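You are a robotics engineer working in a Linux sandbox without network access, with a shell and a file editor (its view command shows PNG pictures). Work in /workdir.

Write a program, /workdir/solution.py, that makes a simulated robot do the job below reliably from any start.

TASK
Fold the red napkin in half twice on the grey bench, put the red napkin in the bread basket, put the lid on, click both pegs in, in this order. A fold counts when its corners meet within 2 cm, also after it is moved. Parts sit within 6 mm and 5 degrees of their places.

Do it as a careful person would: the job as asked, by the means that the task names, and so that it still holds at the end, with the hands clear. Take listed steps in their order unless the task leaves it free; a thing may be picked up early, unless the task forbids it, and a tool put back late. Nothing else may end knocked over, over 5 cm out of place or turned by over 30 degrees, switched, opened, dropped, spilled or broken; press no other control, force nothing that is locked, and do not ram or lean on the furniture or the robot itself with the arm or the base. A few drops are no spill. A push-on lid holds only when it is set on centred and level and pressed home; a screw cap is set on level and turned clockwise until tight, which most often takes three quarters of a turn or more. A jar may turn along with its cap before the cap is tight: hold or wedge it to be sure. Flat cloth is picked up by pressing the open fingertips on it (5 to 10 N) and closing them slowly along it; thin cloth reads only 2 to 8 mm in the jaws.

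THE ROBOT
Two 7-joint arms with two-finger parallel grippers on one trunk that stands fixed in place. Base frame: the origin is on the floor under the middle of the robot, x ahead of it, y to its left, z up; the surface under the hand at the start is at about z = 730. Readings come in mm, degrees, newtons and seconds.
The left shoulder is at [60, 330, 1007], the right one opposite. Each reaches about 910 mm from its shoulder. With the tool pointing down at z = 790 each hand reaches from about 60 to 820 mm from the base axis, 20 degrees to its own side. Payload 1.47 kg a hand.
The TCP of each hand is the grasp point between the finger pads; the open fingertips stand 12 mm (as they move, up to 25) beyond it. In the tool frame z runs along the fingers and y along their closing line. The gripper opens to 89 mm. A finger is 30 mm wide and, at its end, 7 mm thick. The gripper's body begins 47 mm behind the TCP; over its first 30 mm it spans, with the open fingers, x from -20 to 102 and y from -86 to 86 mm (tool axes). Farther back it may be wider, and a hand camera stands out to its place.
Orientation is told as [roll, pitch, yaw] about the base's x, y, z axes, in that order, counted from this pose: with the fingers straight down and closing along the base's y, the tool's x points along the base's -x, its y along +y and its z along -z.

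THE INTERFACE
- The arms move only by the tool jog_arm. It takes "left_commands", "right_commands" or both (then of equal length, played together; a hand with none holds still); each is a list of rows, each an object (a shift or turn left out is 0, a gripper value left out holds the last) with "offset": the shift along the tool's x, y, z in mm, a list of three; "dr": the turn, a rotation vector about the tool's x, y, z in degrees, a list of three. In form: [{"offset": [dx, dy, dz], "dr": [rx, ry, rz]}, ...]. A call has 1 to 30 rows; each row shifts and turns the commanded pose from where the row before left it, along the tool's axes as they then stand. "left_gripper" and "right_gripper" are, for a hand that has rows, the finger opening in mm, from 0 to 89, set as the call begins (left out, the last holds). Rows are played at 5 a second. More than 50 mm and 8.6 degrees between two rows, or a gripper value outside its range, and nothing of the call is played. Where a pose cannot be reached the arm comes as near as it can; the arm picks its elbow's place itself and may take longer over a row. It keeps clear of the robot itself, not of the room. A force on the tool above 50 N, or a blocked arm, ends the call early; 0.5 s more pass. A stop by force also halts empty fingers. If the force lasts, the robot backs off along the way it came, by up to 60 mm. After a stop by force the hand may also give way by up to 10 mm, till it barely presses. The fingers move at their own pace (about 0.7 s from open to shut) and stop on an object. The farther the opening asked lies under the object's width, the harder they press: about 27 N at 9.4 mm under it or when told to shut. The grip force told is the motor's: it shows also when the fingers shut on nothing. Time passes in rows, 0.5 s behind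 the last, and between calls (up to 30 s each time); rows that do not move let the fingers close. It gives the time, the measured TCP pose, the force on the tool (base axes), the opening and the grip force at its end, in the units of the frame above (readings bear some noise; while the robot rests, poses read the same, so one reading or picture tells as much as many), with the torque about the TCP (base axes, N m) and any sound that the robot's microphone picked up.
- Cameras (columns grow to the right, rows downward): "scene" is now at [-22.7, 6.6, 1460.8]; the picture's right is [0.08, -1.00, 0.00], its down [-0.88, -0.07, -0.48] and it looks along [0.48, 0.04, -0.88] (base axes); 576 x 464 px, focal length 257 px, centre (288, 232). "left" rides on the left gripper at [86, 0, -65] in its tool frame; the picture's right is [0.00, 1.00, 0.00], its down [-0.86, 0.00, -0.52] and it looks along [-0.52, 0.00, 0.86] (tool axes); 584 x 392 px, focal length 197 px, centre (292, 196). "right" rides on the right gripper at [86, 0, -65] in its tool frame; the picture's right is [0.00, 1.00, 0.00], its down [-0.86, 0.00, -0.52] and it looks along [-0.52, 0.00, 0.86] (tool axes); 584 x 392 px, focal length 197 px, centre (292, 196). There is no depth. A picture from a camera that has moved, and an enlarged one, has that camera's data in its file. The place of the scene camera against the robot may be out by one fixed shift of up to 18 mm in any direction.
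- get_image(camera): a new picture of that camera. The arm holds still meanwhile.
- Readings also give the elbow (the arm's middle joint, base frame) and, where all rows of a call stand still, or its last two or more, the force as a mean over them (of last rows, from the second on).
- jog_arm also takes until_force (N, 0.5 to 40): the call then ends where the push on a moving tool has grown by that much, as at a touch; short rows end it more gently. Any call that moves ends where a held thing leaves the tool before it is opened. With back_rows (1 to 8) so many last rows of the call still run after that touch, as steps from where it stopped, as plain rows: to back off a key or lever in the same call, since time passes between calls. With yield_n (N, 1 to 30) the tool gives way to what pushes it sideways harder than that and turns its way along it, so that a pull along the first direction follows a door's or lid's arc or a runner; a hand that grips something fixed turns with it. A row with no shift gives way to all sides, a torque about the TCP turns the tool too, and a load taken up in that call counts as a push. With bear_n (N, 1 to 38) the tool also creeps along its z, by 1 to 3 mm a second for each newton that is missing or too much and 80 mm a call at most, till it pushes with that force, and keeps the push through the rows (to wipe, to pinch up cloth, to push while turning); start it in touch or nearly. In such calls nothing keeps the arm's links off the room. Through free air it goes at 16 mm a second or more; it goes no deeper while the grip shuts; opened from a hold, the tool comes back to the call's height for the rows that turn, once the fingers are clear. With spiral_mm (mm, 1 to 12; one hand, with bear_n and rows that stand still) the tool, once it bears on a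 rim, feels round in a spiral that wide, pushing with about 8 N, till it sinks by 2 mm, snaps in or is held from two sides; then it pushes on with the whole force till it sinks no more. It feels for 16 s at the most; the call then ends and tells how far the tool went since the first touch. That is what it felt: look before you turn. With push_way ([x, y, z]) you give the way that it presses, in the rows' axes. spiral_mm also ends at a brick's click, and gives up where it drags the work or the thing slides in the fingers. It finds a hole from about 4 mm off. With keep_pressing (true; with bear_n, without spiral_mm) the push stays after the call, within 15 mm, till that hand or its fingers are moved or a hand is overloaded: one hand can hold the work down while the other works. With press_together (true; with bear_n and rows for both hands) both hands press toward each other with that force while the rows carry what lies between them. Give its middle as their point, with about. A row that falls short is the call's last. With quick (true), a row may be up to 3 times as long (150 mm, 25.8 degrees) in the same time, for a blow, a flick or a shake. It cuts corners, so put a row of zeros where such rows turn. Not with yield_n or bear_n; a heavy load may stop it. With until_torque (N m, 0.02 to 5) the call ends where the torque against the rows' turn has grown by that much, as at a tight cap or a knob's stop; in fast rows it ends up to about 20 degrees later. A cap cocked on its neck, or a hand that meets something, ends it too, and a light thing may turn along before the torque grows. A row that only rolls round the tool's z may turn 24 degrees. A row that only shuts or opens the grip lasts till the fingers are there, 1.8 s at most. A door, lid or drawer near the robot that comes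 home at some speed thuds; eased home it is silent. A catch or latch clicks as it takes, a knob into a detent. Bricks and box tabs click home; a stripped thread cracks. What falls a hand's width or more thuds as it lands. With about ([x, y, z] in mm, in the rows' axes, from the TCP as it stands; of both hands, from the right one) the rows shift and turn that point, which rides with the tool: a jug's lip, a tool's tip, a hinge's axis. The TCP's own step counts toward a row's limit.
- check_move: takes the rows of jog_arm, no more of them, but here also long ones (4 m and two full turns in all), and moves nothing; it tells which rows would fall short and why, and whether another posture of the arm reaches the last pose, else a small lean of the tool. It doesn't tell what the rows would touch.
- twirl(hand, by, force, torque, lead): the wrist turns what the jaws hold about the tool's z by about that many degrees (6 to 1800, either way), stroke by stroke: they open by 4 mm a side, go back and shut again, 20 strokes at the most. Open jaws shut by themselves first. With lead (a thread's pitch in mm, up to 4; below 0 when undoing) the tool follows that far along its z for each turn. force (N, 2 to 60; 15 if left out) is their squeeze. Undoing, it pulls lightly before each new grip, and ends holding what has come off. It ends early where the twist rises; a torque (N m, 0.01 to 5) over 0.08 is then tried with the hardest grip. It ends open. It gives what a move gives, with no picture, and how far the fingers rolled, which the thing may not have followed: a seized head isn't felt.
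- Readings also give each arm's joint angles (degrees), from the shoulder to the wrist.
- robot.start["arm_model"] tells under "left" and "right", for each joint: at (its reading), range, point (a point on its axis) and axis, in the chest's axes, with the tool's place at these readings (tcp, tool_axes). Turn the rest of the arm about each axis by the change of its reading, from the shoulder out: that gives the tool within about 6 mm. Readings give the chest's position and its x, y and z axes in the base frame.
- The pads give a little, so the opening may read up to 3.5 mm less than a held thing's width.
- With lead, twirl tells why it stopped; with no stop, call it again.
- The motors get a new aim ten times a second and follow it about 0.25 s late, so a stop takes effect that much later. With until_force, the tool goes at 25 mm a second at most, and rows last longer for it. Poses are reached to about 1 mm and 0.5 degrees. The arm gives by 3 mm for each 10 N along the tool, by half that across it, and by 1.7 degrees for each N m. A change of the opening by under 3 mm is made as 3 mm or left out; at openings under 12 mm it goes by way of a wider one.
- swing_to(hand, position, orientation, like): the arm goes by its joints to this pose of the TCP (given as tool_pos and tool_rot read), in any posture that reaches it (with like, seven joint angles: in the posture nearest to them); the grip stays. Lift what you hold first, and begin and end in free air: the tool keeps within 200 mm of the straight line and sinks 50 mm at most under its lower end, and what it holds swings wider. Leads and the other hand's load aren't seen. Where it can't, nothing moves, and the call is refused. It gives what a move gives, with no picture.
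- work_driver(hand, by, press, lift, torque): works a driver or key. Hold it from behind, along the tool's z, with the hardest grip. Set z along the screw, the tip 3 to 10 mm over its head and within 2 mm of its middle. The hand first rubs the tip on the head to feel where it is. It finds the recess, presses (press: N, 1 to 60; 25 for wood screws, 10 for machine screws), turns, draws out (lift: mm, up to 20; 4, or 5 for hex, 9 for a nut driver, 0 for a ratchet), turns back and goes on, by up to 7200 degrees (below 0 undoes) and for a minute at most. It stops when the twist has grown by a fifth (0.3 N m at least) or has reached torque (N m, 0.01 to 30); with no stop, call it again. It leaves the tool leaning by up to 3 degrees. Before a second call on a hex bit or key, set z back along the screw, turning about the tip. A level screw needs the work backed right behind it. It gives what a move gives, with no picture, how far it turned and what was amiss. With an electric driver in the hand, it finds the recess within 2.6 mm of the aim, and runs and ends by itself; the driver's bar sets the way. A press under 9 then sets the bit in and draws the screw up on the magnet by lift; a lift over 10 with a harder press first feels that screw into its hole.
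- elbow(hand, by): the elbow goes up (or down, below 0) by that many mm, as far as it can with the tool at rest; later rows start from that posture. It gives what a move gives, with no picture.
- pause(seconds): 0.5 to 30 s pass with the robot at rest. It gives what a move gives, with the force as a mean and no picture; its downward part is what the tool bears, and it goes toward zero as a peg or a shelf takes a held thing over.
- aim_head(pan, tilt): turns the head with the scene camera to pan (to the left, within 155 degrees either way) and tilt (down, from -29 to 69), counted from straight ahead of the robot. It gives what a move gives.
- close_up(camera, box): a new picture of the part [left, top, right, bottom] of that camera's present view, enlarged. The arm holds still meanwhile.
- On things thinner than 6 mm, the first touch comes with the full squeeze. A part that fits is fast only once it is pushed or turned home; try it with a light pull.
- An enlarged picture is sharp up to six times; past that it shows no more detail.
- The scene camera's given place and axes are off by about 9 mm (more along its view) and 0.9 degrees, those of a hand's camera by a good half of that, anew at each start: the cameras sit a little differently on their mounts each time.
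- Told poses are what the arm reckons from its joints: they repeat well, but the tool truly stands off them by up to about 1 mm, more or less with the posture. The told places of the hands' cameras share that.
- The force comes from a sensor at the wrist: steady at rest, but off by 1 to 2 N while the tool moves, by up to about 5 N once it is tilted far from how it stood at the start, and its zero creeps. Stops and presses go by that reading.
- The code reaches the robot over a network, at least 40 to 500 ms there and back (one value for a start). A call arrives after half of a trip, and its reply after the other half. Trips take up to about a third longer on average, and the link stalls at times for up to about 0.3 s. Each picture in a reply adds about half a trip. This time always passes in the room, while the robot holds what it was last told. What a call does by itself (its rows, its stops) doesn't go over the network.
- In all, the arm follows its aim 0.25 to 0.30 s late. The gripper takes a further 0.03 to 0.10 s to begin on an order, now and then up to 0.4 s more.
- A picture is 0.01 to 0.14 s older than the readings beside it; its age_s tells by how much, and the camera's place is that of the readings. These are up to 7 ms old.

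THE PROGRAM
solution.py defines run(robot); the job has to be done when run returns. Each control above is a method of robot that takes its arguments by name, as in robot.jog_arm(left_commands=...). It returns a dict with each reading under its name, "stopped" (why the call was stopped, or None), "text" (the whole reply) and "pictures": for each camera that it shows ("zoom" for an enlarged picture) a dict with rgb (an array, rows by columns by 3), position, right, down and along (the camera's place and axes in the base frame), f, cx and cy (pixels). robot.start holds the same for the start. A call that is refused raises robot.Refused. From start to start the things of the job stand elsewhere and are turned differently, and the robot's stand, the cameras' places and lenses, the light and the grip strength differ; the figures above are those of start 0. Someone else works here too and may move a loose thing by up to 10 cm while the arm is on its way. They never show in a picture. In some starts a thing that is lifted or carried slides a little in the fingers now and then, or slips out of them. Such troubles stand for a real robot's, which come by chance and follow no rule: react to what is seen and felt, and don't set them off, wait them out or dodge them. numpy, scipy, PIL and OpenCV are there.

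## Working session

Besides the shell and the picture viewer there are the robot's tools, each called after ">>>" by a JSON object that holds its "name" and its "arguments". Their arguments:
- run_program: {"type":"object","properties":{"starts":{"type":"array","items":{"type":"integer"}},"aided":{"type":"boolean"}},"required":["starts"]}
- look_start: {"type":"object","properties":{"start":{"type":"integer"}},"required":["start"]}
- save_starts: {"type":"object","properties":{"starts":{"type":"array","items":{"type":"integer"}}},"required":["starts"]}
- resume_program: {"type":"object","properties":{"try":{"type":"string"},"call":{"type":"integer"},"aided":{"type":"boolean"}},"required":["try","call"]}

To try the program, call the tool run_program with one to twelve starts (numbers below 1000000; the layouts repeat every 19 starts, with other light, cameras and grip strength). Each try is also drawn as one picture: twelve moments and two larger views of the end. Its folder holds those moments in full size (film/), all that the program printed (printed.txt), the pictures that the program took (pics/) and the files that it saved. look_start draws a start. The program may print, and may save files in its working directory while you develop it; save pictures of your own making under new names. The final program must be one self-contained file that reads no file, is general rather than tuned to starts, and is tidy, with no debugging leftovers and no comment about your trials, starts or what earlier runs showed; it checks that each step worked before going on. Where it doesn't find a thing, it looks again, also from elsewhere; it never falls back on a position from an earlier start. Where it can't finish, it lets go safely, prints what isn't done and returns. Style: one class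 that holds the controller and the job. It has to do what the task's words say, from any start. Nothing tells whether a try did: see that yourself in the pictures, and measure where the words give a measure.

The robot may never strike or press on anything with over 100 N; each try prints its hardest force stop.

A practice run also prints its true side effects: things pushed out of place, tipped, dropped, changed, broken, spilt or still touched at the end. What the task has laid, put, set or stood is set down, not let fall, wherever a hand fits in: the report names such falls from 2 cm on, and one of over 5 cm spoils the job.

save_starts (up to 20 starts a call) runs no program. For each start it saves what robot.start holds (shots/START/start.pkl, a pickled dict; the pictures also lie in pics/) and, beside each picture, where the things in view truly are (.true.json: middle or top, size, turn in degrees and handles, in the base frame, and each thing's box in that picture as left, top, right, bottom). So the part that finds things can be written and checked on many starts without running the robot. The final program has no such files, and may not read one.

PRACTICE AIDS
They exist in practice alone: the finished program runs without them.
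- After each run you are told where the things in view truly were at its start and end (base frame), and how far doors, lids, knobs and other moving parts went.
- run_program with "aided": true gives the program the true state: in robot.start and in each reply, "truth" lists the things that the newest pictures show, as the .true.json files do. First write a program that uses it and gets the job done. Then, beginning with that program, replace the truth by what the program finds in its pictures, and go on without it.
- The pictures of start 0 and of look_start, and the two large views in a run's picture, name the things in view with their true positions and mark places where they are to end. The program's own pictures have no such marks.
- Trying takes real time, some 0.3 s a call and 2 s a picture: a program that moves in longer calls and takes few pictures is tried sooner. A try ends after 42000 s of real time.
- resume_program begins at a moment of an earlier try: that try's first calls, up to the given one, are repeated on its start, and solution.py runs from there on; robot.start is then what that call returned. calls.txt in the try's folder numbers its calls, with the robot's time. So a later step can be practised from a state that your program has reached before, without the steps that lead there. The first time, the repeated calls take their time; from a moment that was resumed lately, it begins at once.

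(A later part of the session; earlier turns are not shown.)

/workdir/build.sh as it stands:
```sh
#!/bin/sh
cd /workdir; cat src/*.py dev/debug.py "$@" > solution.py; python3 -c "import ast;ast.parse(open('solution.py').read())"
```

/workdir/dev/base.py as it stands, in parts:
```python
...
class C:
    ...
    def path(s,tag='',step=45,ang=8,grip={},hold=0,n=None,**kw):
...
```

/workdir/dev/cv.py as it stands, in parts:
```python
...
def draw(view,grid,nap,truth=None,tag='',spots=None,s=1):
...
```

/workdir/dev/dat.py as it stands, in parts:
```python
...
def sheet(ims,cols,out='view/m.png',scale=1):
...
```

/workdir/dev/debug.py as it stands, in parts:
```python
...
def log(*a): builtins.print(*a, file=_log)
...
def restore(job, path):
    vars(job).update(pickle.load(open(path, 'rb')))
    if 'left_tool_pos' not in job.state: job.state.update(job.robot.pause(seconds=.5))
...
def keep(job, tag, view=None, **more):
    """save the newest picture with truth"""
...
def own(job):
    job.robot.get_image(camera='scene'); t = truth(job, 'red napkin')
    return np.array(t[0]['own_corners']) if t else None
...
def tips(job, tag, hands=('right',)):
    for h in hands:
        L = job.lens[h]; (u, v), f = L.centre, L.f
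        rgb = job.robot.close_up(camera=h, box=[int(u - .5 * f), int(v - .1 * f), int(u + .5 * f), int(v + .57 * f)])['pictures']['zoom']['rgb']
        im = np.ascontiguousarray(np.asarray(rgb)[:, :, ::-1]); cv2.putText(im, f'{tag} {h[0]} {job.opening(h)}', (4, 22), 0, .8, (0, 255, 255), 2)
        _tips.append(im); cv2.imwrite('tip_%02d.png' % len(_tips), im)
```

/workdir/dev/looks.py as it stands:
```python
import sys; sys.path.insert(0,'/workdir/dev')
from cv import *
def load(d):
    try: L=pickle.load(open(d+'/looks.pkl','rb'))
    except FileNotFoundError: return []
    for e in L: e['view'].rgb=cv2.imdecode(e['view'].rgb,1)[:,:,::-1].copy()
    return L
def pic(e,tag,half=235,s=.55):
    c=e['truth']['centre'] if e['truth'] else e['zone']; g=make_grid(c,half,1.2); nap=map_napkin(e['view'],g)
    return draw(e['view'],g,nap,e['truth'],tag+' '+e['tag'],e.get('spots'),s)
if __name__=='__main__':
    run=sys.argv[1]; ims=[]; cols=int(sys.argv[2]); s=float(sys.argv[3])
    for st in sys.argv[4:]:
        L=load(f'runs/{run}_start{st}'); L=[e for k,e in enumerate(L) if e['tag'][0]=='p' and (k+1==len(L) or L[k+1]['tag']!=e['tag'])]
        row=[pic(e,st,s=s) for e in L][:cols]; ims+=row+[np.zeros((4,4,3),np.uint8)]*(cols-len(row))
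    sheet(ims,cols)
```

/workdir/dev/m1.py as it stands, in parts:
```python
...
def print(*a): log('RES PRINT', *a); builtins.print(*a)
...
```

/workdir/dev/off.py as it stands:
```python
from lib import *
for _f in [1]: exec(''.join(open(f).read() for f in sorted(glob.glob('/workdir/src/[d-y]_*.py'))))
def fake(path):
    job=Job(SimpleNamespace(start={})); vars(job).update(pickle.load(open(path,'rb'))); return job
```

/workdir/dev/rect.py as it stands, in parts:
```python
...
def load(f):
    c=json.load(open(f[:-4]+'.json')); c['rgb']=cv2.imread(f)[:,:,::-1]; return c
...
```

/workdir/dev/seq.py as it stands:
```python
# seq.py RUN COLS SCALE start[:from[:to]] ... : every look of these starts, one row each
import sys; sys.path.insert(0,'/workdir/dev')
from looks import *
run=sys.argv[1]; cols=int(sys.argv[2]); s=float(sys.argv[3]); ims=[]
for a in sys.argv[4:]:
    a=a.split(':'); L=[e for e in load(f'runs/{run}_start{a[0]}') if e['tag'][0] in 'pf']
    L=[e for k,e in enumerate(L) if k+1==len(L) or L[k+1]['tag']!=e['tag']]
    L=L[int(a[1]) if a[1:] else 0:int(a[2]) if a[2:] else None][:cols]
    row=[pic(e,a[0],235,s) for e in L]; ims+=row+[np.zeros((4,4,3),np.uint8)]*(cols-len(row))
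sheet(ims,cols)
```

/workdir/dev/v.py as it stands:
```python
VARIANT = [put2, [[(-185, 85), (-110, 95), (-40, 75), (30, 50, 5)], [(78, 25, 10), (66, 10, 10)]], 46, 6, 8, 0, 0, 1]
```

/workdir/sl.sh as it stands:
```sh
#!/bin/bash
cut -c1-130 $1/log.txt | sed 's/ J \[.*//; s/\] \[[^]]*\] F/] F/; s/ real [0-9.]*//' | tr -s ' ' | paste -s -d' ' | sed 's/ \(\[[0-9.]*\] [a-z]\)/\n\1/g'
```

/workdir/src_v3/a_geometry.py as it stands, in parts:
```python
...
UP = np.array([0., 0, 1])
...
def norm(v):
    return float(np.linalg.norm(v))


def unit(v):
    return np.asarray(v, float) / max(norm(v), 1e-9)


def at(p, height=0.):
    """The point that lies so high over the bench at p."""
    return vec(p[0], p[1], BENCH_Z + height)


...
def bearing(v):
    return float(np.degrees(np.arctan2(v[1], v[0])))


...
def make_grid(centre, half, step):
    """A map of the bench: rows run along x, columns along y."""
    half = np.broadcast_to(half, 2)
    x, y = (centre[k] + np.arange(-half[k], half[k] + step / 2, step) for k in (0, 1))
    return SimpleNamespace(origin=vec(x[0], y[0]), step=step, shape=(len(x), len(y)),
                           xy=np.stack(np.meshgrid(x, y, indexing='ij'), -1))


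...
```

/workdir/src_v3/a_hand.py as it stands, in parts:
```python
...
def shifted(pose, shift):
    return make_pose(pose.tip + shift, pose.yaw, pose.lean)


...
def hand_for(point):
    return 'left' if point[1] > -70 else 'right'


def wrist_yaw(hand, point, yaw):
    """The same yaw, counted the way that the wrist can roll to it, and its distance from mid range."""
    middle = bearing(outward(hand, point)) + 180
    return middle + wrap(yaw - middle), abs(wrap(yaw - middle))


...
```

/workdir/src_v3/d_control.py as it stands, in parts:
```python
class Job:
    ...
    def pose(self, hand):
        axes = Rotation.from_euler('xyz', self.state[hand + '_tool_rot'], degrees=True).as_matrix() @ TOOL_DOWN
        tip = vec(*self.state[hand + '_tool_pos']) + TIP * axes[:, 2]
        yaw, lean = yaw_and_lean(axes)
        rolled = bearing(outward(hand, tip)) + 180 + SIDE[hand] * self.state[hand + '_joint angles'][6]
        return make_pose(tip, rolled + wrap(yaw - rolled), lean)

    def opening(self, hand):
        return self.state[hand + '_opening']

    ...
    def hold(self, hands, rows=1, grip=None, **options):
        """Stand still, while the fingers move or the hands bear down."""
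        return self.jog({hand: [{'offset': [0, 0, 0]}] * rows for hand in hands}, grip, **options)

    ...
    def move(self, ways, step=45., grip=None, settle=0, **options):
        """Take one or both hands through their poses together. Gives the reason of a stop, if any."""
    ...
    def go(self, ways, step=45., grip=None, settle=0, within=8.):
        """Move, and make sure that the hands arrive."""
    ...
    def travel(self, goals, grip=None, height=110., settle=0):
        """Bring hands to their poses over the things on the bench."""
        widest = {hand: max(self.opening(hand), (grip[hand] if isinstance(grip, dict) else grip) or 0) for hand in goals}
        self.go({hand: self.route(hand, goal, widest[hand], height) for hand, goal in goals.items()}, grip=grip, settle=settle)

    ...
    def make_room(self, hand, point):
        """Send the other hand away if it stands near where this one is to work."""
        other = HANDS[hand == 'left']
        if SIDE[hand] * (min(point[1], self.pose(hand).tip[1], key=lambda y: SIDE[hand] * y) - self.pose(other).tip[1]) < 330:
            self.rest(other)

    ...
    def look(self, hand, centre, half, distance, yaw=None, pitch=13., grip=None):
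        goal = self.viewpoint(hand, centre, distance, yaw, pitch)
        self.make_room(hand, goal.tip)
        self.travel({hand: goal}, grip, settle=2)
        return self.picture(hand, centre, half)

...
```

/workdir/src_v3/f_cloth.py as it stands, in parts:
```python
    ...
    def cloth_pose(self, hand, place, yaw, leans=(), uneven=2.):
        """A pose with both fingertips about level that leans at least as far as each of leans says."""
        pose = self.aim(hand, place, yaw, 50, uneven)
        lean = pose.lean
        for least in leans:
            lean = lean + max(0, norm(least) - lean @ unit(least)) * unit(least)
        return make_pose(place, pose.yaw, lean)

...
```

View /workdir/view/m.png

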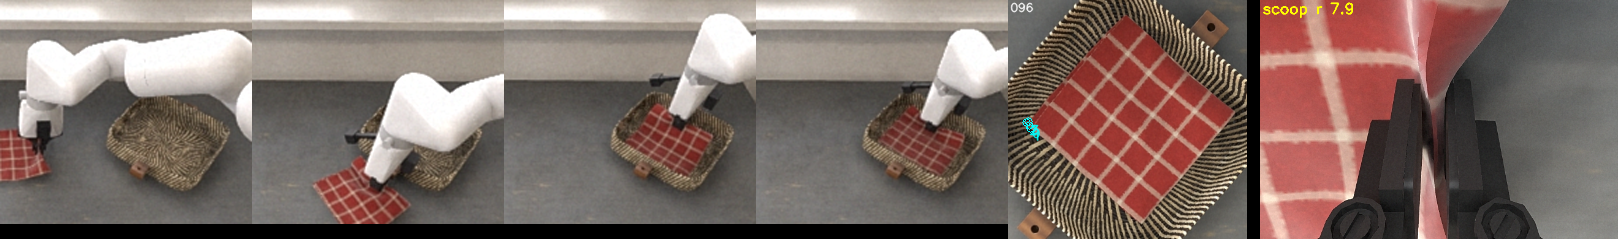

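```bash
cd /workdir; for s in 20 21 23 24 26 27 28 29 30; do echo "== $s"; grep -h "RES hanging\|RES ===" runs/089_start$s/log.txt | sed 's/RES //; s/open.*top/top/' ; done; cat dev/mock.py dev/t14.py; python3 - <<'EOF'
import json,glob,numpy as np
for s in range(19):
    fs=glob.glob(f'/workdir/shots/{s}/**/*scene.true.json',recursive=True)
    if not fs: continue
    T=json.load(open(fs[0])); T=T if isinstance(T,list) else T.get('things',T)
    g=lambda n,k:[t for t in T if t['name']==n and k in t]
    b=g('grey bench','top'); near=b[0]['top'][0]-300 if b else 0
    print(s,'near',near,'basket',[(t['centre'][:2],t.get('turn',t.get('turned'))) for t in g('bread basket','centre')],'pegs',[t['centre'][:2] for t in g('red lid peg','centre')],'lid',[t['centre'][:2] for t in g('woven basket lid','centre')])
print(T[:3])
EOF
```

```text
== 20
hanging [[390, 191, 24], [689, 28, 29], [681, 11, 29], [395, 188, 27]] max 342 top 197.0 op 2.4 2.4
=== half 6
hanging [[688, 88, 26], [722, 91, 35], [708, 86, 30], [689, 86, 25]] max 35 top 199.0 op 4.1 3.6
=== quarter 13
=== stowed 20
== 21
hanging [[438, 199, 29], [454, 215, 33], [742, 38, 29], [735, 40, 28]] max 344 top 199.0 op 2.4 2.4
=== half 17
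hanging [[746, 41, 34], [446, 202, 31], [442, 195, 26], [743, 38, 35]] max 340 top 202.0 op 2.4 2.4
=== half 8
hanging [[753, 49, 11], [739, 71, 50], [754, 82, 44], [739, 42, 4]] max 58 top 199.0 op 2.7 2.4
=== quarter 76
== 23
hanging [[414, 314, 23], [428, 323, 28], [725, 158, 31], [712, 145, 25]] max 348 top 196.0 op 2.0 2.0
=== half 7
hanging [[726, 157, 25], [714, 158, 35], [739, 160, 29], [735, 155, 27]] max 25 top 201.0 op 3.6 2.7
=== quarter 32
== 24
hanging [[463, 209, 25], [756, 36, 29], [755, 20, 31], [466, 199, 30]] max 347 top 200.0 op 2.4 2.4
=== half 6
hanging [[736, 85, 28], [771, 86, 32], [766, 81, 24], [745, 82, 24]] max 35 top 196.0 op 3.1 3.6
=== quarter 11
=== stowed 20
hanging [[775, 38, 35], [770, 36, 37], [466, 195, 29], [474, 194, 27]] max 346 top 204.0 op 2.4 1.9
=== half 6
hanging [[772, 90, 33], [768, 83, 26], [747, 82, 28], [742, 88, 36]] max 30 top 202.0 op 3.1 2.9
=== quarter 13
=== stowed 10
== 26
hanging [[382, 261, 27], [392, 265, 29], [698, 106, 31], [688, 104, 26]] max 351 top 198.0 op 2.5 2.5
=== half 7
hanging [[698, 138, 25], [699, 141, 35], [707, 130, 27], [704, 134, 26]] max 15 top 200.0 op 3.6 2.9
=== quarter 17
=== stowed 15
== 27
hanging [[567, 143, 30], [847, -53, 39], [857, -60, 36], [564, 117, 27]] max 354 top 202.0 op 2.4 2.4
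=== half 12
hanging [[700, -44, 2], [797, -77, 5], [805, -108, 1], [695, -75, 5]] max 122 top 187.0 op 0.0 2.4
=== half 46
== 28
hanging [[372, 326, 25], [667, 153, 28], [668, 130, 30], [378, 313, 28]] max 355 top 199.0 op 2.2 1.9
=== half 17
hanging [[368, 305, 31], [662, 131, 31], [666, 134, 35], [382, 311, 27]] max 343 top 200.0 op 1.9 1.9
=== half 13
hanging [[682, 229, 27], [683, 229, 23], [685, 229, 28], [671, 235, 39]] max 20 top 198.0 op 3.7 3.0
=== quarter 28
== 29
hanging [[395, 223, 27], [685, 40, 24], [686, 31, 23], [399, 212, 30]] max 348 top 197.0 op 2.0 2.4
=== half 7
hanging [[685, 87, 27], [718, 95, 33], [710, 91, 26], [691, 84, 24]] max 34 top 198.0 op 3.6 2.8
=== quarter 12
=== stowed 10
== 30
hanging [[467, 224, 30], [471, 224, 33], [764, 48, 35], [738, 30, 33]] max 345 top 200.0 op 2.4 1.9
=== half 9
hanging [[739, 76, 30], [733, 80, 40], [763, 87, 33], [754, 82, 30]] max 31 top 203.0 op 3.2 2.7
=== quarter 13
=== stowed 13
import sys; sys.path.insert(0,'/workdir/dev')
from off import *
class Mock:
    Refused=ValueError
    def __init__(s,job):
        s.job=job; s.p={h:job.rest_pose(h) for h in HANDS}; s.o={h:50. for h in HANDS}; s.worst={}; s.rows=0
    def state(s,stopped=None):
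        d=dict(stopped=stopped,text='')
        for h,p in s.p.items():
            d[h+'_tool_pos']=p.tip-TIP*p.axes[:,2]; d[h+'_tool_rot']=Rotation.from_matrix(p.axes@TOOL_DOWN.T).as_euler('xyz',degrees=True)
            d[h+'_joint angles']=[0]*6+[SIDE[h]*(p.yaw-bearing(outward(h,p.tip))-180)]; d[h+'_opening']=max(s.o[h],2.5); d[h+'_finger_force']=20; d[h+'_ft_force']=[0,0,8]
        return d
    def note(s,k,v,p):
        if v>s.worst.get(k,(-1e9,))[0]: s.worst[k]=(round(float(v)),p.tip.round().tolist(),round(p.yaw),p.lean[:2].round().tolist())
    def jog_arm(s,**kw):
        for h in HANDS:
            s.o[h]=kw.get(h+'_gripper',s.o[h])
        n=max(len(kw.get(h+'_commands',[])) for h in HANDS); s.rows+=n
        for i in range(n):
            for h in HANDS:
                if h+'_commands' not in kw: continue
                r=kw[h+'_commands'][i]; p=s.p[h]; dr=r.get('dr',[0,0,0])
                assert norm(r['offset'])<=50 and (norm(dr)<=8.6),(r,)
                tcp=p.tip-TIP*p.axes[:,2]+p.axes@r['offset']; A=p.axes@spin(dr); y,l=yaw_and_lean(A)
                p=s.p[h]=make_pose(tcp+TIP*A[:,2],p.yaw+wrap(y-p.yaw),l)
                s.note('over',overreach(h,p),p); s.note('cramp',cramp(h,p),p); s.note('wall',s.job.wall_overlap(p,s.o[h]),p); s.note('roll',abs(p.yaw-bearing(outward(h,p.tip))-180),p)
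                P=hull(p,s.o[h]); low=P[P[:,2]<BENCH_Z+56]
                if len(low): s.note('hit',-s.job.clearance(low,s.job.pegs+getattr(s,'but',[])).min(),p)
            s.note('hands',-spatial.distance.cdist(*(hull(s.p[h],s.o[h]) for h in HANDS)).min(),s.p['left'])
        return s.state()
    def report(s):
        lim=dict(over=2,cramp=15,wall=3,roll=165,hit=-6,hands=-15)
        out={k:v for k,v in s.worst.items() if v[0]>lim[k]}; s.worst={}; return out
def mock(path):
    job=fake(path); job.robot=Mock(job); job.state=job.robot.state(); return job
def square(centre,yaw,a,b):
    w=heading(yaw); P=[centre+i*a/2*w+j*b/2*across(w) for i,j in((1,1),(-1,1),(-1,-1),(1,-1))]
    return SimpleNamespace(outline=np.vstack([np.linspace(P[k],P[(k+1)%4],100) for k in range(4)])[:,:2],centre=centre)
import sys; sys.path.insert(0,'/workdir/dev')
import os
from mock import *
for d in sorted(glob.glob('runs/058_*'))+sorted(glob.glob('runs/049_start3[2-7]')):
    st=d.split('start')[-1]; f=sorted(glob.glob(d+'/state_n*.pkl'),key=os.path.getmtime)[-1]
    job=mock(f); job.taken={}; z=job.zone
    job.fold_once({h:make_hold(z+vec(0,SIDE[h]*170,0),vec(0,-SIDE[h],0)) for h in HANDS}); g=job.heap[0]; print(st,'zone',z[:2],'b',job.basket.centre[:2].round(),round(job.basket.yaw),'f1',g-z[:2],job.robot.report()); job.rest(*HANDS)
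    job.robot.report(); job.fold_again(square(at(g),60,177,349)); g=job.heap[0]; print('   f2',g-z[:2],job.robot.report()); job.rest(*HANDS)
    job.robot.report(); job.robot.but=[job.basket]; job.put_napkin(square(at(g),0,177,177)); r=job.robot.report(); job.rest(*HANDS)
    if r: print('   put',r)
0 near 175.0 basket [([450.0, -345.0], None)] pegs [[394.0, 187.0], [235.0, 171.0]] lid [[383.0, 411.0]]
1 near 225.0 basket [([464.0, -425.0], None)] pegs [[617.0, 142.0], [373.0, 201.0]] lid [[439.0, 481.0]]
2 near 0 basket [([602.0, -346.0], None)] pegs [[607.0, 93.0], [692.0, 43.0]] lid [[458.0, 342.0]]
3 near 175.0 basket [([458.0, -444.0], None)] pegs [[705.0, 162.0], [691.0, 292.0]] lid [[377.0, 337.0]]
4 near 275.0 basket [([597.0, -228.0], None)] pegs [[524.0, 177.0], [602.0, 145.0]] lid [[470.0, 400.0]]
5 near 325.0 basket [([653.0, -404.0], None)] pegs [[751.0, 239.0], [724.0, 111.0]] lid [[503.0, 380.0]]
6 near 175.0 basket [([446.0, -278.0], None)] pegs [[582.0, 475.0], [682.0, 176.0]] lid [[339.0, 449.0]]
7 near 225.0 basket [([569.0, -302.0], None)] pegs [[606.0, 457.0], [790.0, 425.0]] lid [[417.0, 485.0]]
8 near 425.0 basket [([651.0, -429.0], None)] pegs [[723.0, 25.0], [647.0, 99.0]] lid [[683.0, 369.0]]
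9 near 175.0 basket [([379.0, -209.0], None)] pegs [[365.0, 351.0], [260.0, 217.0]] lid [[397.0, 599.0]]
10 near 225.0 basket [([584.0, -372.0], None)] pegs [[373.0, 209.0], [665.0, 147.0]] lid [[422.0, 401.0]]
11 near 0 basket [([631.0, -361.0], None)] pegs [[732.0, 328.0], [820.0, 224.0]] lid [[511.0, 324.0]]
12 near 225.0 basket [([549.0, -293.0], None)] pegs [[314.0, 85.0], [293.0, 251.0]] lid [[550.0, 480.0]]
13 near 175.0 basket [([407.0, -263.0], None)] pegs [[395.0, 155.0], [582.0, 99.0]] lid [[395.0, 505.0]]
14 near 175.0 basket [([364.0, -414.0], None)] pegs [[543.0, -142.0], [614.0, 323.0]] lid [[349.0, 252.0]]
15 near 275.0 basket [([623.0, -369.0], None)] pegs [[666.0, 81.0], [772.0, 119.0]] lid [[492.0, 342.0]]
16 near 275.0 basket [([500.0, -342.0], None)] pegs [[775.0, 201.0], [703.0, -77.0]] lid [[472.0, 366.0]]
17 near 175.0 basket [([362.0, -408.0], None)] pegs [[592.0, 142.0], [273.0, 206.0]] lid [[366.0, 447.0]]
18 near 275.0 basket [([506.0, -443.0], None)] pegs [[590.0, 162.0], [780.0, 7.0]] lid [[447.0, 371.0]]
[{'name': 'red napkin', 'centre': [536.0, -35.0, 752.0], 'corners': [[414.0, -59.0, 741.0], [581.0, -100.0, 754.0], [640.0, 11.0, 731.0], [435.0, 71.0, 731.0]], 'top_z': 799.0, 'own_corners': [[640.0, 11.0, 731.0], [572.0, -97.0, 731.0], [568.0, -71.0, 767.0], [435.0, 71.0, 731.0]], 'lies_open': 0.27, 'box': [248, 227, 308, 289]}, {'name': 'grey bench', 'top': [575.0, -10.0, 730.0], 'size': [1380.0, 580.0], 'yaw': -90.0}, {'name': 'bread basket', 'top': [506.0, -443.0, 734.0], 'size': [220.0, 220.0], 'yaw': -178.0}]
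```

```bash
cd /workdir; python3 - <<'EOF'
import sys; sys.path.insert(0,'/workdir/dev')
from looks import *
L=load('runs/089_start31'); ims=[]
for e in L:
    if not e['truth']: continue
    Q=np.array(e['truth']['own_corners']); D=spatial.distance.squareform(spatial.distance.pdist(Q))
    print(e['tag'],e['call'],(Q-[0,0,730]).astype(int).tolist(),[int(D[i,(i+1)%4]) for i in range(4)],[p.tip[:2].round().tolist() for p in e.get('spots',[])])
EOF
python3 dev/seq.py 089 6 .62 31:4:10 31:10:16
```

```text
p0s 19 [[596, 49, 1], [514, -28, 1], [513, -47, 22], [441, 119, 1]] [112, 28, 182, 170] []
p0s 30 [[596, 49, 1], [514, -28, 1], [513, -47, 22], [441, 119, 1]] [112, 28, 182, 170] []
p0s 42 [[596, 49, 1], [514, -28, 1], [513, -47, 22], [441, 119, 1]] [112, 28, 182, 170] [[452.0, 94.0], [498.0, -52.0]]
p1 54 [[471, 149, 23], [469, -14, 1], [591, -98, 1], [619, 199, 29]] [164, 148, 299, 156] [[499.0, 201.0], [462.0, 27.0]]
p2 66 [[254, 84, 2], [243, -86, 1], [530, -126, 1], [558, 73, 38]] [170, 289, 204, 306] []
p2s 73 [[328, 57, 2], [329, -111, 1], [636, -108, 1], [654, 83, 14]] [168, 307, 192, 327] [[624.0, -96.0], [354.0, -102.0]]
p3 85 [[362, -117, 1], [697, -102, 6], [671, 206, 1], [383, 189, 1]] [335, 309, 288, 306] []
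p3s 92 [[264, -122, 1], [604, -109, 1], [603, 214, 1], [296, 184, 1]] [340, 323, 308, 307] [[597.0, 199.0], [597.0, -99.0]]
p4 104 [[361, -131, 1], [691, -110, 1], [693, 208, 1], [380, 180, 1]] [330, 318, 314, 311] []
p4s 111 [[261, -127, 1], [598, -115, 1], [602, 214, 1], [292, 182, 1]] [337, 329, 311, 310] [[594.0, 200.0], [592.0, -105.0]]
p5 123 [[361, -131, 1], [693, -110, 1], [697, 209, 1], [380, 180, 1]] [332, 319, 318, 311] []
p5s 130 [[262, -127, 1], [600, -113, 1], [603, 217, 1], [292, 183, 1]] [338, 330, 312, 311] [[594.0, 202.0], [593.0, -101.0]]
p6 142 [[359, -130, 1], [691, -112, 2], [697, 210, 1], [380, 182, 1]] [332, 322, 318, 312] []
p6s 149 [[261, -126, 1], [599, -113, 1], [603, 217, 1], [292, 184, 1]] [338, 330, 312, 311] [[593.0, -110.0], [282.0, -114.0]]
p7 161 [[701, -118, 1], [686, 208, 1], [369, 230, 1], [387, -90, 1]] [326, 317, 320, 315] []
p7s 171 [[610, -119, 1], [607, 216, 1], [269, 225, 1], [301, -87, 2]] [335, 338, 313, 310] [[598.0, 201.0], [601.0, -101.0]]
p8 183 [[702, -119, 1], [687, 209, 1], [361, 225, 1], [387, -96, 1]] [328, 326, 322, 315] []
p8s 190 [[608, -121, 1], [601, 213, 1], [263, 221, 1], [299, -90, 2]] [334, 338, 313, 310] [[593.0, 199.0], [600.0, -104.0]]
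p9 202 [[692, -118, 1], [697, 208, 1], [375, 238, 1], [384, -85, 1]] [326, 323, 323, 309] []
p9s 209 [[611, -121, 1], [609, 213, 1], [272, 227, 1], [301, -85, 2]] [334, 337, 313, 312] [[600.0, 200.0], [602.0, -102.0]]
p10 221 [[703, -121, 1], [686, 206, 1], [362, 225, 1], [385, -97, 1]] [327, 324, 322, 318] []
p10s 228 [[610, -121, 1], [599, 212, 1], [263, 223, 1], [298, -91, 2]] [333, 336, 315, 313] [[591.0, 201.0], [599.0, -102.0]]
p11 240 [[703, -122, 1], [693, 200, 1], [377, 239, 1], [385, -84, 1]] [322, 318, 323, 320] []
```

View /workdir/view/m.png

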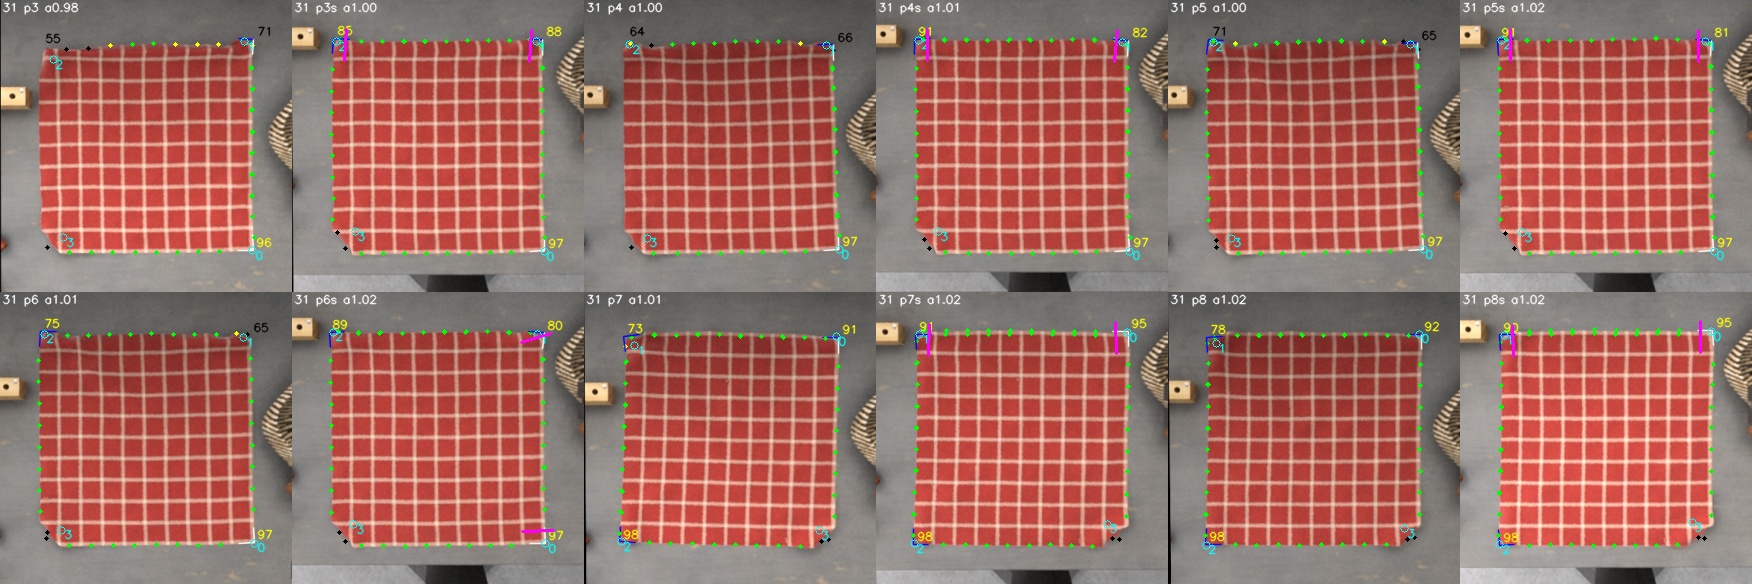

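```bash
cd /workdir; python3 - <<'EOF'
import sys; sys.path.insert(0,'/workdir/dev')
from looks import *
for d in sorted(glob.glob('runs/089_*')):
    L=pickle.load(open(d+'/looks.pkl','rb')); print(d[-2:],end=': ')
    for e in L:
        if not e['truth'] or e['tag'][0]=='f': continue
        Q=np.array(e['truth']['own_corners']); held=[]
        for p in e.get('spots',[]):
            k=np.linalg.norm(Q[:,:2]-p.tip[:2],axis=1); 
            if k.min()<35: held.append(int(k.argmin()))
        print(f"{e['tag'][:3]}[{e['truth']['lies_open']*100:.0f}] {','.join(str(int(z-730)) for z in Q[:,2])}{' H'+''.join(map(str,held)) if e.get('spots') else ''}",end=' | ')
    print()
EOF
```

```text
20: p0s[26] 15,1,48,1 | p0s[26] 15,1,48,1 | p0s[26] 15,1,48,1 H3 | p1[69] 1,3,5,18 | p1s[74] 1,4,11,17 H32 | p2[88] 1,6,13,11 | p2s[89] 1,5,15,11 H01 | p3[97] 1,9,1,1 | hal[52] 1,5,3,1 | qua[26] 1,8,5,1 | sto[22] 5,12,10,5 | p0s[16] 1,1,1,1 H3 | p1s[16] 1,1,7,1 H3 | p2[29] 12,5,14,1 H2 | 
21: p0s[32] 4,1,19,1 | p0s[32] 4,1,19,1 | p0s[32] 4,1,19,1 | p0s[32] 4,1,19,1 H3 | p1[77] 1,1,1,1 | p1s[81] 1,1,1,1 H03 | p2[98] 1,16,1,14 | hal[51] 1,17,2,1 H13 | p1[50] 1,23,7,9 H | p2[52] 4,13,1,7 H | p3[52] 3,13,1,9 H | p4[51] 5,13,1,7 H13 | p5[57] 7,24,3,1 H23 | p6[98] 8,1,6,1 | hal[51] 11,1,1,4 | qua[29] 8,1,1,8 H3 | p1[48] 13,2,1,13 H1 | 
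22: p0s[20] 2,0,1,1 | p0s[20] 2,0,1,1 | p0s[20] 2,0,1,1 H0 | p1[44] 26,1,1,14 H03 | p2[85] 1,11,1,14 | p2s[97] 1,11,1,13 H12 | p3[97] 1,16,1,6 | p3s[98] 1,15,1,7 | hal[51] 1,14,1,1 H13 | p1[98] 1,17,1,10 | p1s[100] 1,16,1,10 | hal[51] 1,15,1,1 H13 | p1[97] 1,17,1,10 | p1s[100] 1,16,1,10 | hal[51] 1,15,1,1 H | p1[51] 1,15,2,1 H13 | p2[52] 1,16,1,1 H0 | 
23: p0s[30] 1,1,5,1 | p0s[30] 1,1,5,1 | p0s[30] 1,1,5,1 | p0s[30] 1,1,5,1 | p0s[30] 1,1,5,1 H2 | p1[27] 1,1,1,1 H32 | p2[75] 1,10,17,1 | p2s[88] 1,9,14,1 H12 | p3[96] 1,6,10,1 | p3s[99] 1,4,8,1 | hal[50] 1,3,7,3 | qua[26] 1,0,8,3 H | p1[28] 1,0,10,10 H | p2[27] 1,1,7,7 H | p3[29] 1,1,6,8 H20 | p4s[25] 1,1,6,14 H2 | 
24: p0s[32] 1,1,1,1 | p0s[32] 1,1,1,1 H32 | p1[97] 1,4,-1,1 | p1s[98] 1,3,1,2 | hal[51] 4,5,1,3 | qua[27] 1,7,2,1 | sto[21] 5,10,9,5 | p0s[36] 1,1,1,3 H23 | p1s[38] 1,2,1,19 H2 | p2[79] 7,2,1,1 | p2s[89] 2,3,1,1 H21 | p3[98] 2,-1,1,6 | hal[51] 7,6,5,9 | qua[27] 7,6,1,1 | sto[23] 13,11,7,7 | 
25: p0s[27] 2,0,23,1 | p0s[27] 2,0,23,1 H3 | p1[48] 1,1,1,1 H32 | p2[96] 2,19,1,8 | p2s[98] 2,19,1,6 | hal[51] 8,20,2,7 H | p1[49] 3,20,2,7 H | p2[39] 23,19,2,3 H1 | p3[36] 12,5,1,1 H2 | p4[41] 1,6,1,1 H2 | p5[54] 1,1,3,1 | p5[54] 1,1,3,1 | p5[54] 1,1,3,1 | p5[54] 1,1,3,1 H12 | p6[96] 10,1,8,11 | p6s[98] 9,1,9,11 | hal[51] 8,1,1,11 H13 | p1[97] 5,1,7,8 | 
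26: p0s[31] 5,1,28,1 H3 | p1[75] 1,3,1,4 | p1s[82] 1,3,1,1 H12 | p2[99] 1,1,1,1 | p2s[99] 1,1,1,1 | hal[52] 1,1,1,1 | qua[26] 1,1,3,2 | sto[23] 8,9,8,8 | 
27: p0s[30] 1,1,1,1 | p0s[30] 1,1,1,1 | p0s[30] 1,1,1,1 H32 | p1[70] 1,1,4,7 | p1s[78] 3,1,5,6 H01 | p2[96] 21,1,1,3 | p2s[99] 10,1,1,3 | hal[51] 4,2,1,1 | hal[20] 1,3,20,0 H | p1[24] 4,20,18,1 | 
28: p0s[28] 8,1,20,1 | p0s[28] 8,1,20,1 | p0s[28] 8,1,20,1 H3 | p1[89] 1,2,26,2 | p1s[98] 1,1,1,2 | hal[51] 1,2,1,1 H | p1[51] 1,2,1,10 H1 | p2s[37] 35,5,1,32 H | p3[38] 6,3,1,3 | p3[38] 6,3,1,3 H31 | p4[41] 1,1,1,15 H1 | p5[43] 1,4,1,9 H | p6[50] 1,2,1,2 H2 | p7[96] 4,6,1,9 | p7s[97] 4,6,1,7 | hal[51] 1,1,1,7 | qua[26] 1,1,1,1 H | 
29: p0s[28] 1,1,37,1 | p0s[28] 1,1,37,1 | p0s[28] 1,1,37,1 H3 | p1[97] 1,1,1,1 | p1s[98] 1,1,1,1 | hal[51] 2,1,1,1 | qua[26] 1,3,3,1 | sto[24] 5,8,7,5 | 
30: p0s[22] 6,1,47,1 | p0s[22] 6,1,47,1 H0 | p1[43] 1,1,1,4 H3 | p2[97] 1,7,1,17 | p2s[97] 1,8,1,11 H12 | p3[99] 1,8,1,9 | p3s[99] 1,10,1,9 | hal[51] 5,11,1,1 | qua[27] 1,1,1,1 | sto[23] 6,5,6,6 | 
31: p0s[25] 1,1,22,1 | p0s[25] 1,1,22,1 | p0s[25] 1,1,22,1 H32 | p1[47] 23,1,1,29 H | p2[67] 2,1,1,38 | p2s[71] 2,1,1,14 H21 | p3[95] 1,6,1,1 | p3s[97] 1,1,1,1 H21 | p4[97] 1,1,1,1 | p4s[100] 1,1,1,1 H21 | p5[97] 1,1,1,1 | p5s[100] 1,1,1,1 H21 | p6[97] 1,2,1,1 | p6s[100] 1,1,1,1 H10 | p7[99] 1,1,1,1 | p7s[100] 1,1,1,2 H10 | p8[98] 1,1,1,1 | p8s[98] 1,1,1,2 H10 | p9[98] 1,1,1,1 | p9s[100] 1,1,1,2 H10 | p10[99] 1,1,1,1 | p10[100] 1,1,1,2 H10 | p11[97] 1,1,1,1 | 
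```

```bash
cd /workdir; grep -h "RES p" runs/089_start25/log.txt | head -6; ls runs/089_start25/*.pkl; cat > dev/x2.py <<'EOF'
def corner(job, k, tag):
    Q = own(job); c = Q.mean(0); o = Q[(k + 2) % 4]; log('RES', tag, 'z', (Q[:, 2] - 730).tolist(), 'diag', int(norm((Q[k] - o)[:2])), Q[k, :2]); return Q
def shot(job, hand, p, tag):
    job._view = job.look(hand, at(p), 70, 220, pitch=0.); keep(job, tag)
def main(job):
    restore(job, '../089_start25/state_half%s.pkl' % HALF); job.folds = 0; job.taken = {}
    k = 1; Q = corner(job, k, 'start'); out = unit(at(Q[k]) - at(Q[(k + 2) % 4])); tip = at(Q[(k + 2) % 4]) + 481 * out
    hand = hand_for(tip); job.make_room(hand, tip); shot(job, hand, tip - 20 * out, 'a')
    P = lambda d, h=0: min((job.cloth_pose(hand, at(tip - d * out, h), bearing(out) + t) for t in (90, 270)), key=lambda p: wrist_yaw(hand, tip, p.yaw)[1])
    for force, rows in ((12, 5), (30, 30)):
        job.travel({hand: P(45, 20)}, grip=0); job.go({hand: [P(45, 5), P(20, 5)]}, step=8.); corner(job, k, 'ploughed')
        job.move({hand: P(20, 0)}, step=3., until_force=4); job.hold([hand], rows, bear_n=force); corner(job, k, 'pressed %s' % job.force(hand))
        job.go({hand: P(20, 40)}, settle=4); corner(job, k, 'after press')
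    shot(job, hand, tip - 20 * out, 'b')
    job.travel({hand: P(45, 20)}, grip=0); job.go({hand: [P(45, 5), P(4, 5)]}, step=8.)
    job.go({hand: P(24, 5)}, grip=32, settle=3); job.move({hand: P(24, 0)}, step=3., until_force=4); job.hold([hand], 3, bear_n=6); corner(job, k, 'astride')
    job.hold([hand], 1, grip=0, bear_n=6); corner(job, k, 'pinched %s' % job.opening(hand)); tips(job, 'p', [hand])
    job.hold([hand], 1, grip=40); job.go({hand: P(24, 40)}, settle=4); corner(job, k, 'after pinch'); shot(job, hand, tip - 20 * out, 'c')
EOF
echo "HALF='$(ls runs/089_start25/state_half*.pkl | sed 's/.*half//; s/.pkl//' | sort -n | head -1)'" > dev/v.py; cat dev/v.py; ./build.sh dev/x2.py dev/v.py
```

```text
RES p0s call 19 t 34 sides 120 29 173 196 diag 115 189 open 0.27 top 73.0
RES p0s call 32 t 67 sides 120 29 173 196 diag 115 189 open 0.27 top 73.0
RES p1 call 44 t 97 sides 212 259 323 272 diag 64 340 open 0.48 top 34.0
RES p2 call 56 t 130 sides 331 333 334 336 diag 478 464 open 0.96 top 19.0
RES p2s call 63 t 145 sides 330 337 338 339 diag 483 467 open 0.98 top 19.0
RES p1 call 93 t 233 sides 339 26 343 17 diag 357 325 open 0.49 top 29.0
runs/089_start25/looks.pkl
runs/089_start25/state_half209.pkl
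runs/089_start25/state_half81.pkl
HALF='81'
```

>>> {"name": "resume_program", "arguments": {"try": "089_start25", "call": 63, "aided": true}}

```text
start 25: the program ran to its end; ended at 216 s after 38 calls; force stops 0; side effects: none; picture: runs/097_start25/film.png
truly, at the start (base frame, mm): red napkin middle [458.0, 159.0, 755.0], its own corners [[562.0, 190.0, 732.0], [476.0, 106.0, 730.0], [470.0, 123.0, 753.0], [383.0, 271.0, 731.0]], 27% lying open; grey bench top [475.0, 140.0, 730.0], turned -90.0 degrees; bread basket top [446.0, -278.0, 734.0], turned 143.0 degrees; bread basket middle [446.0, -278.0, 757.0], turned 143.0 degrees; woven basket lid middle [339.0, 449.0, 757.0], turned 6.0 degrees; red lid peg middle [582.0, 475.0, 740.0], turned 138.0 degrees; red lid peg middle [682.0, 176.0, 740.0], turned -163.0 degrees
truly, at the end (base frame, mm): red napkin middle [511.0, 72.0, 731.0], its own corners [[677.0, 244.0, 731.0], [670.0, -87.0, 747.0], [343.0, -103.0, 731.0], [343.0, 237.0, 736.0]], 99% lying open; grey bench top [475.0, 140.0, 730.0], turned -90.0 degrees; bread basket top [446.0, -278.0, 734.0], turned 143.0 degrees; bread basket middle [446.0, -278.0, 757.0], turned 143.0 degrees; woven basket lid middle [339.0, 449.0, 757.0], turned 6.0 degrees; red lid peg middle [582.0, 475.0, 740.0], turned 138.0 degrees; red lid peg middle [623.0, 324.0, 741.0], turned 144.0 degrees
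truly, parts that move: second left window handle turns from 0 (shut) to 90 (open) degrees: 0 at the start, 0 to 0 on the way, 0 at the end; second right window handle turns from 0 (shut) to 90 (open) degrees: 0 at the start, 0 to 0 on the way, 0 at the end
```

```bash
cd /workdir; grep -h "RES\|Error" runs/097*/log.txt; python3 - <<'EOF'
import sys; sys.path.insert(0,'/workdir/dev')
from looks import *
L=load(glob.glob('runs/097_*')[0]); sheet([draw(e['view'],make_grid(L[0]['truth']['own_corners'][1],55,.3),None,e['truth'],e['tag'],None,3.5) for e in L],3)
EOF
```

```text
RES start z [2.0, 19.0, 1.0, 6.0] diag 467 [667. -86.]
RES a call 4 t 154 sides 330 337 338 339 diag 483 467 open 0.98 top 19.0
RES ploughed z [1.0, 23.0, 1.0, 6.0] diag 471 [679. -94.]
RES pressed [-1.2 -0.8 11.1] z [1.0, 11.0, 1.0, 6.0] diag 478 [686. -97.]
RES after press z [1.0, 17.0, 1.0, 6.0] diag 473 [681. -95.]
RES ploughed z [1.0, 17.0, 1.0, 6.0] diag 475 [682. -96.]
RES pressed [-5.8 -4.6 30. ] z [1.0, 8.0, 1.0, 6.0] diag 479 [690. -95.]
RES after press z [1.0, 16.0, 1.0, 6.0] diag 473 [681. -95.]
RES b call 24 t 192 sides 339 338 340 334 diag 481 473 open 1.0 top 16.0
RES astride z [1.0, 15.0, 1.0, 6.0] diag 449 [660. -81.]
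RES pinched 1.6 z [1.0, 19.0, 1.0, 6.0] diag 444 [656. -79.]
RES after pinch z [1.0, 17.0, 1.0, 6.0] diag 460 [670. -87.]
RES c call 38 t 216 sides 331 327 340 334 diag 481 460 open 0.99 top 17.0
```

View /workdir/view/m.png

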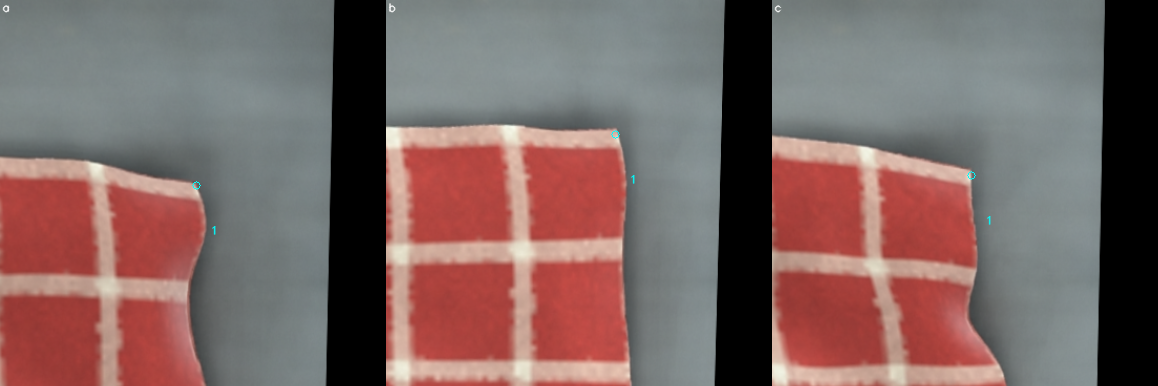

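```bash
cd /workdir; cat >> dev/x2.py <<'EOF'
def main(job):
    restore(job, '../089_start25/state_half%s.pkl' % HALF); job.folds = 0; job.taken = {}
    k = 1; Q = corner(job, k, 'start'); out = unit(at(Q[k]) - at(Q[(k + 2) % 4])); hand = hand_for(Q[k]); job.make_room(hand, Q[k])
    P = lambda d, h=0: min((job.cloth_pose(hand, at(tip - d * out, h), bearing(out) + t) for t in (90, 270)), key=lambda p: wrist_yaw(hand, tip, p.yaw)[1])
    def stretch():
        job.travel({hand: P(30, 30)}, grip=0); job.move({hand: P(30, 0)}, step=5., until_force=3); job.move({hand: shifted(job.pose(hand), 30 * out)}, step=8., bear_n=3)
        job.go({hand: shifted(job.pose(hand), UP * 40)}, settle=4); return corner(job, k, 'stretched')
    for d, op, wait in ((26, 40, 2), (26, 40, 25), (36, 44, 25)):
        tip = at(Q[k]) + 7 * out
        job.travel({hand: P(d, 30)}, grip=op); job.move({hand: P(d, 0)}, step=5., until_force=4); job.hold([hand], 3, bear_n=8); corner(job, k, 'astride')
        job.hold([hand], 1, grip=0, bear_n=8); corner(job, k, 'pinched %s' % job.opening(hand)); tips(job, 'p', [hand])
        job.go({hand: P(d, 6)}); job.robot.pause(seconds=wait)
        job.hold([hand], 1, grip=op); job.go({hand: P(d, 50)}, settle=4); Q = corner(job, k, 'after pinch'); tip = at(Q[k]) + 7 * out
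        Q = stretch(); shot(job, hand, tip, 'c')
EOF
./build.sh dev/x2.py dev/v.py
```

```text
(no output)
```

>>> {"name": "resume_program", "arguments": {"try": "089_start25", "call": 63, "aided": true}}

```text
start 25: the program ran to its end; ended at 303 s after 59 calls; force stops 0; side effects: none; picture: runs/098_start25/film.png
truly, at the start (base frame, mm): red napkin middle [458.0, 159.0, 755.0], its own corners [[562.0, 190.0, 732.0], [476.0, 106.0, 730.0], [470.0, 123.0, 753.0], [383.0, 271.0, 731.0]], 27% lying open; grey bench top [475.0, 140.0, 730.0], turned -90.0 degrees; bread basket top [446.0, -278.0, 734.0], turned 143.0 degrees; bread basket middle [446.0, -278.0, 757.0], turned 143.0 degrees; woven basket lid middle [339.0, 449.0, 757.0], turned 6.0 degrees; red lid peg middle [582.0, 475.0, 740.0], turned 138.0 degrees; red lid peg middle [682.0, 176.0, 740.0], turned -163.0 degrees
truly, at the end (base frame, mm): red napkin middle [580.0, -3.0, 732.0], its own corners [[758.0, 157.0, 731.0], [733.0, -181.0, 732.0], [405.0, -127.0, 731.0], [421.0, 170.0, 736.0]], 96% lying open; grey bench top [475.0, 140.0, 730.0], turned -90.0 degrees; bread basket top [446.0, -278.0, 734.0], turned 143.0 degrees; bread basket middle [446.0, -278.0, 757.0], turned 143.0 degrees; woven basket lid middle [339.0, 449.0, 757.0], turned 6.0 degrees; red lid peg middle [582.0, 475.0, 740.0], turned 138.0 degrees; red lid peg middle [623.0, 324.0, 741.0], turned 144.0 degrees
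```

```bash
cd /workdir; grep -h "RES\|Error" runs/098*/log.txt; python3 - <<'EOF'
import sys; sys.path.insert(0,'/workdir/dev')
from looks import *
d=glob.glob('runs/098_*')[0]; L=load(d); sheet([draw(e['view'],make_grid(e['truth']['own_corners'][1],55,.3),None,e['truth'],e['tag'],None,3.) for e in L]+[cv2.resize(cv2.imread(f)[:,:,::-1],(480,330)) for f in sorted(glob.glob(d+'/tip*'))],3)
EOF
```

```text
RES start z [2.0, 19.0, 1.0, 6.0] diag 467 [667. -86.]
RES astride z [2.0, 1.0, 1.0, 6.0] diag 467 [668. -85.]
RES pinched 2.4 z [1.0, 0.0, 1.0, 6.0] diag 434 [655. -68.]
RES after pinch z [1.0, 1.0, 1.0, 6.0] diag 460 [674. -90.]
RES stretched z [1.0, 43.0, 1.0, 6.0] diag 470 [ 698. -113.]
RES c call 21 t 184 sides 323 339 337 339 diag 480 468 open 0.97 top 12.0
RES astride z [1.0, 0.0, 1.0, 6.0] diag 470 [ 693. -134.]
RES pinched 1.9 z [1.0, 1.0, 1.0, 6.0] diag 444 [ 685. -121.]
RES after pinch z [1.0, 1.0, 1.0, 6.0] diag 455 [ 685. -136.]
RES stretched z [1.0, 1.0, 1.0, 6.0] diag 473 [ 714. -156.]
RES c call 40 t 242 sides 339 340 330 336 diag 478 473 open 0.98 top 13.0
RES astride z [1.0, 1.0, 1.0, 6.0] diag 472 [ 714. -155.]
RES pinched 2.4 z [1.0, 0.0, 4.0, 6.0] diag 437 [ 700. -148.]
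RES after pinch z [1.0, 1.0, 5.0, 6.0] diag 442 [ 698. -157.]
RES stretched z [1.0, 2.0, 1.0, 6.0] diag 469 [ 733. -181.]
RES c call 59 t 302 sides 338 332 297 337 diag 453 469 open 0.96 top 32.0
```

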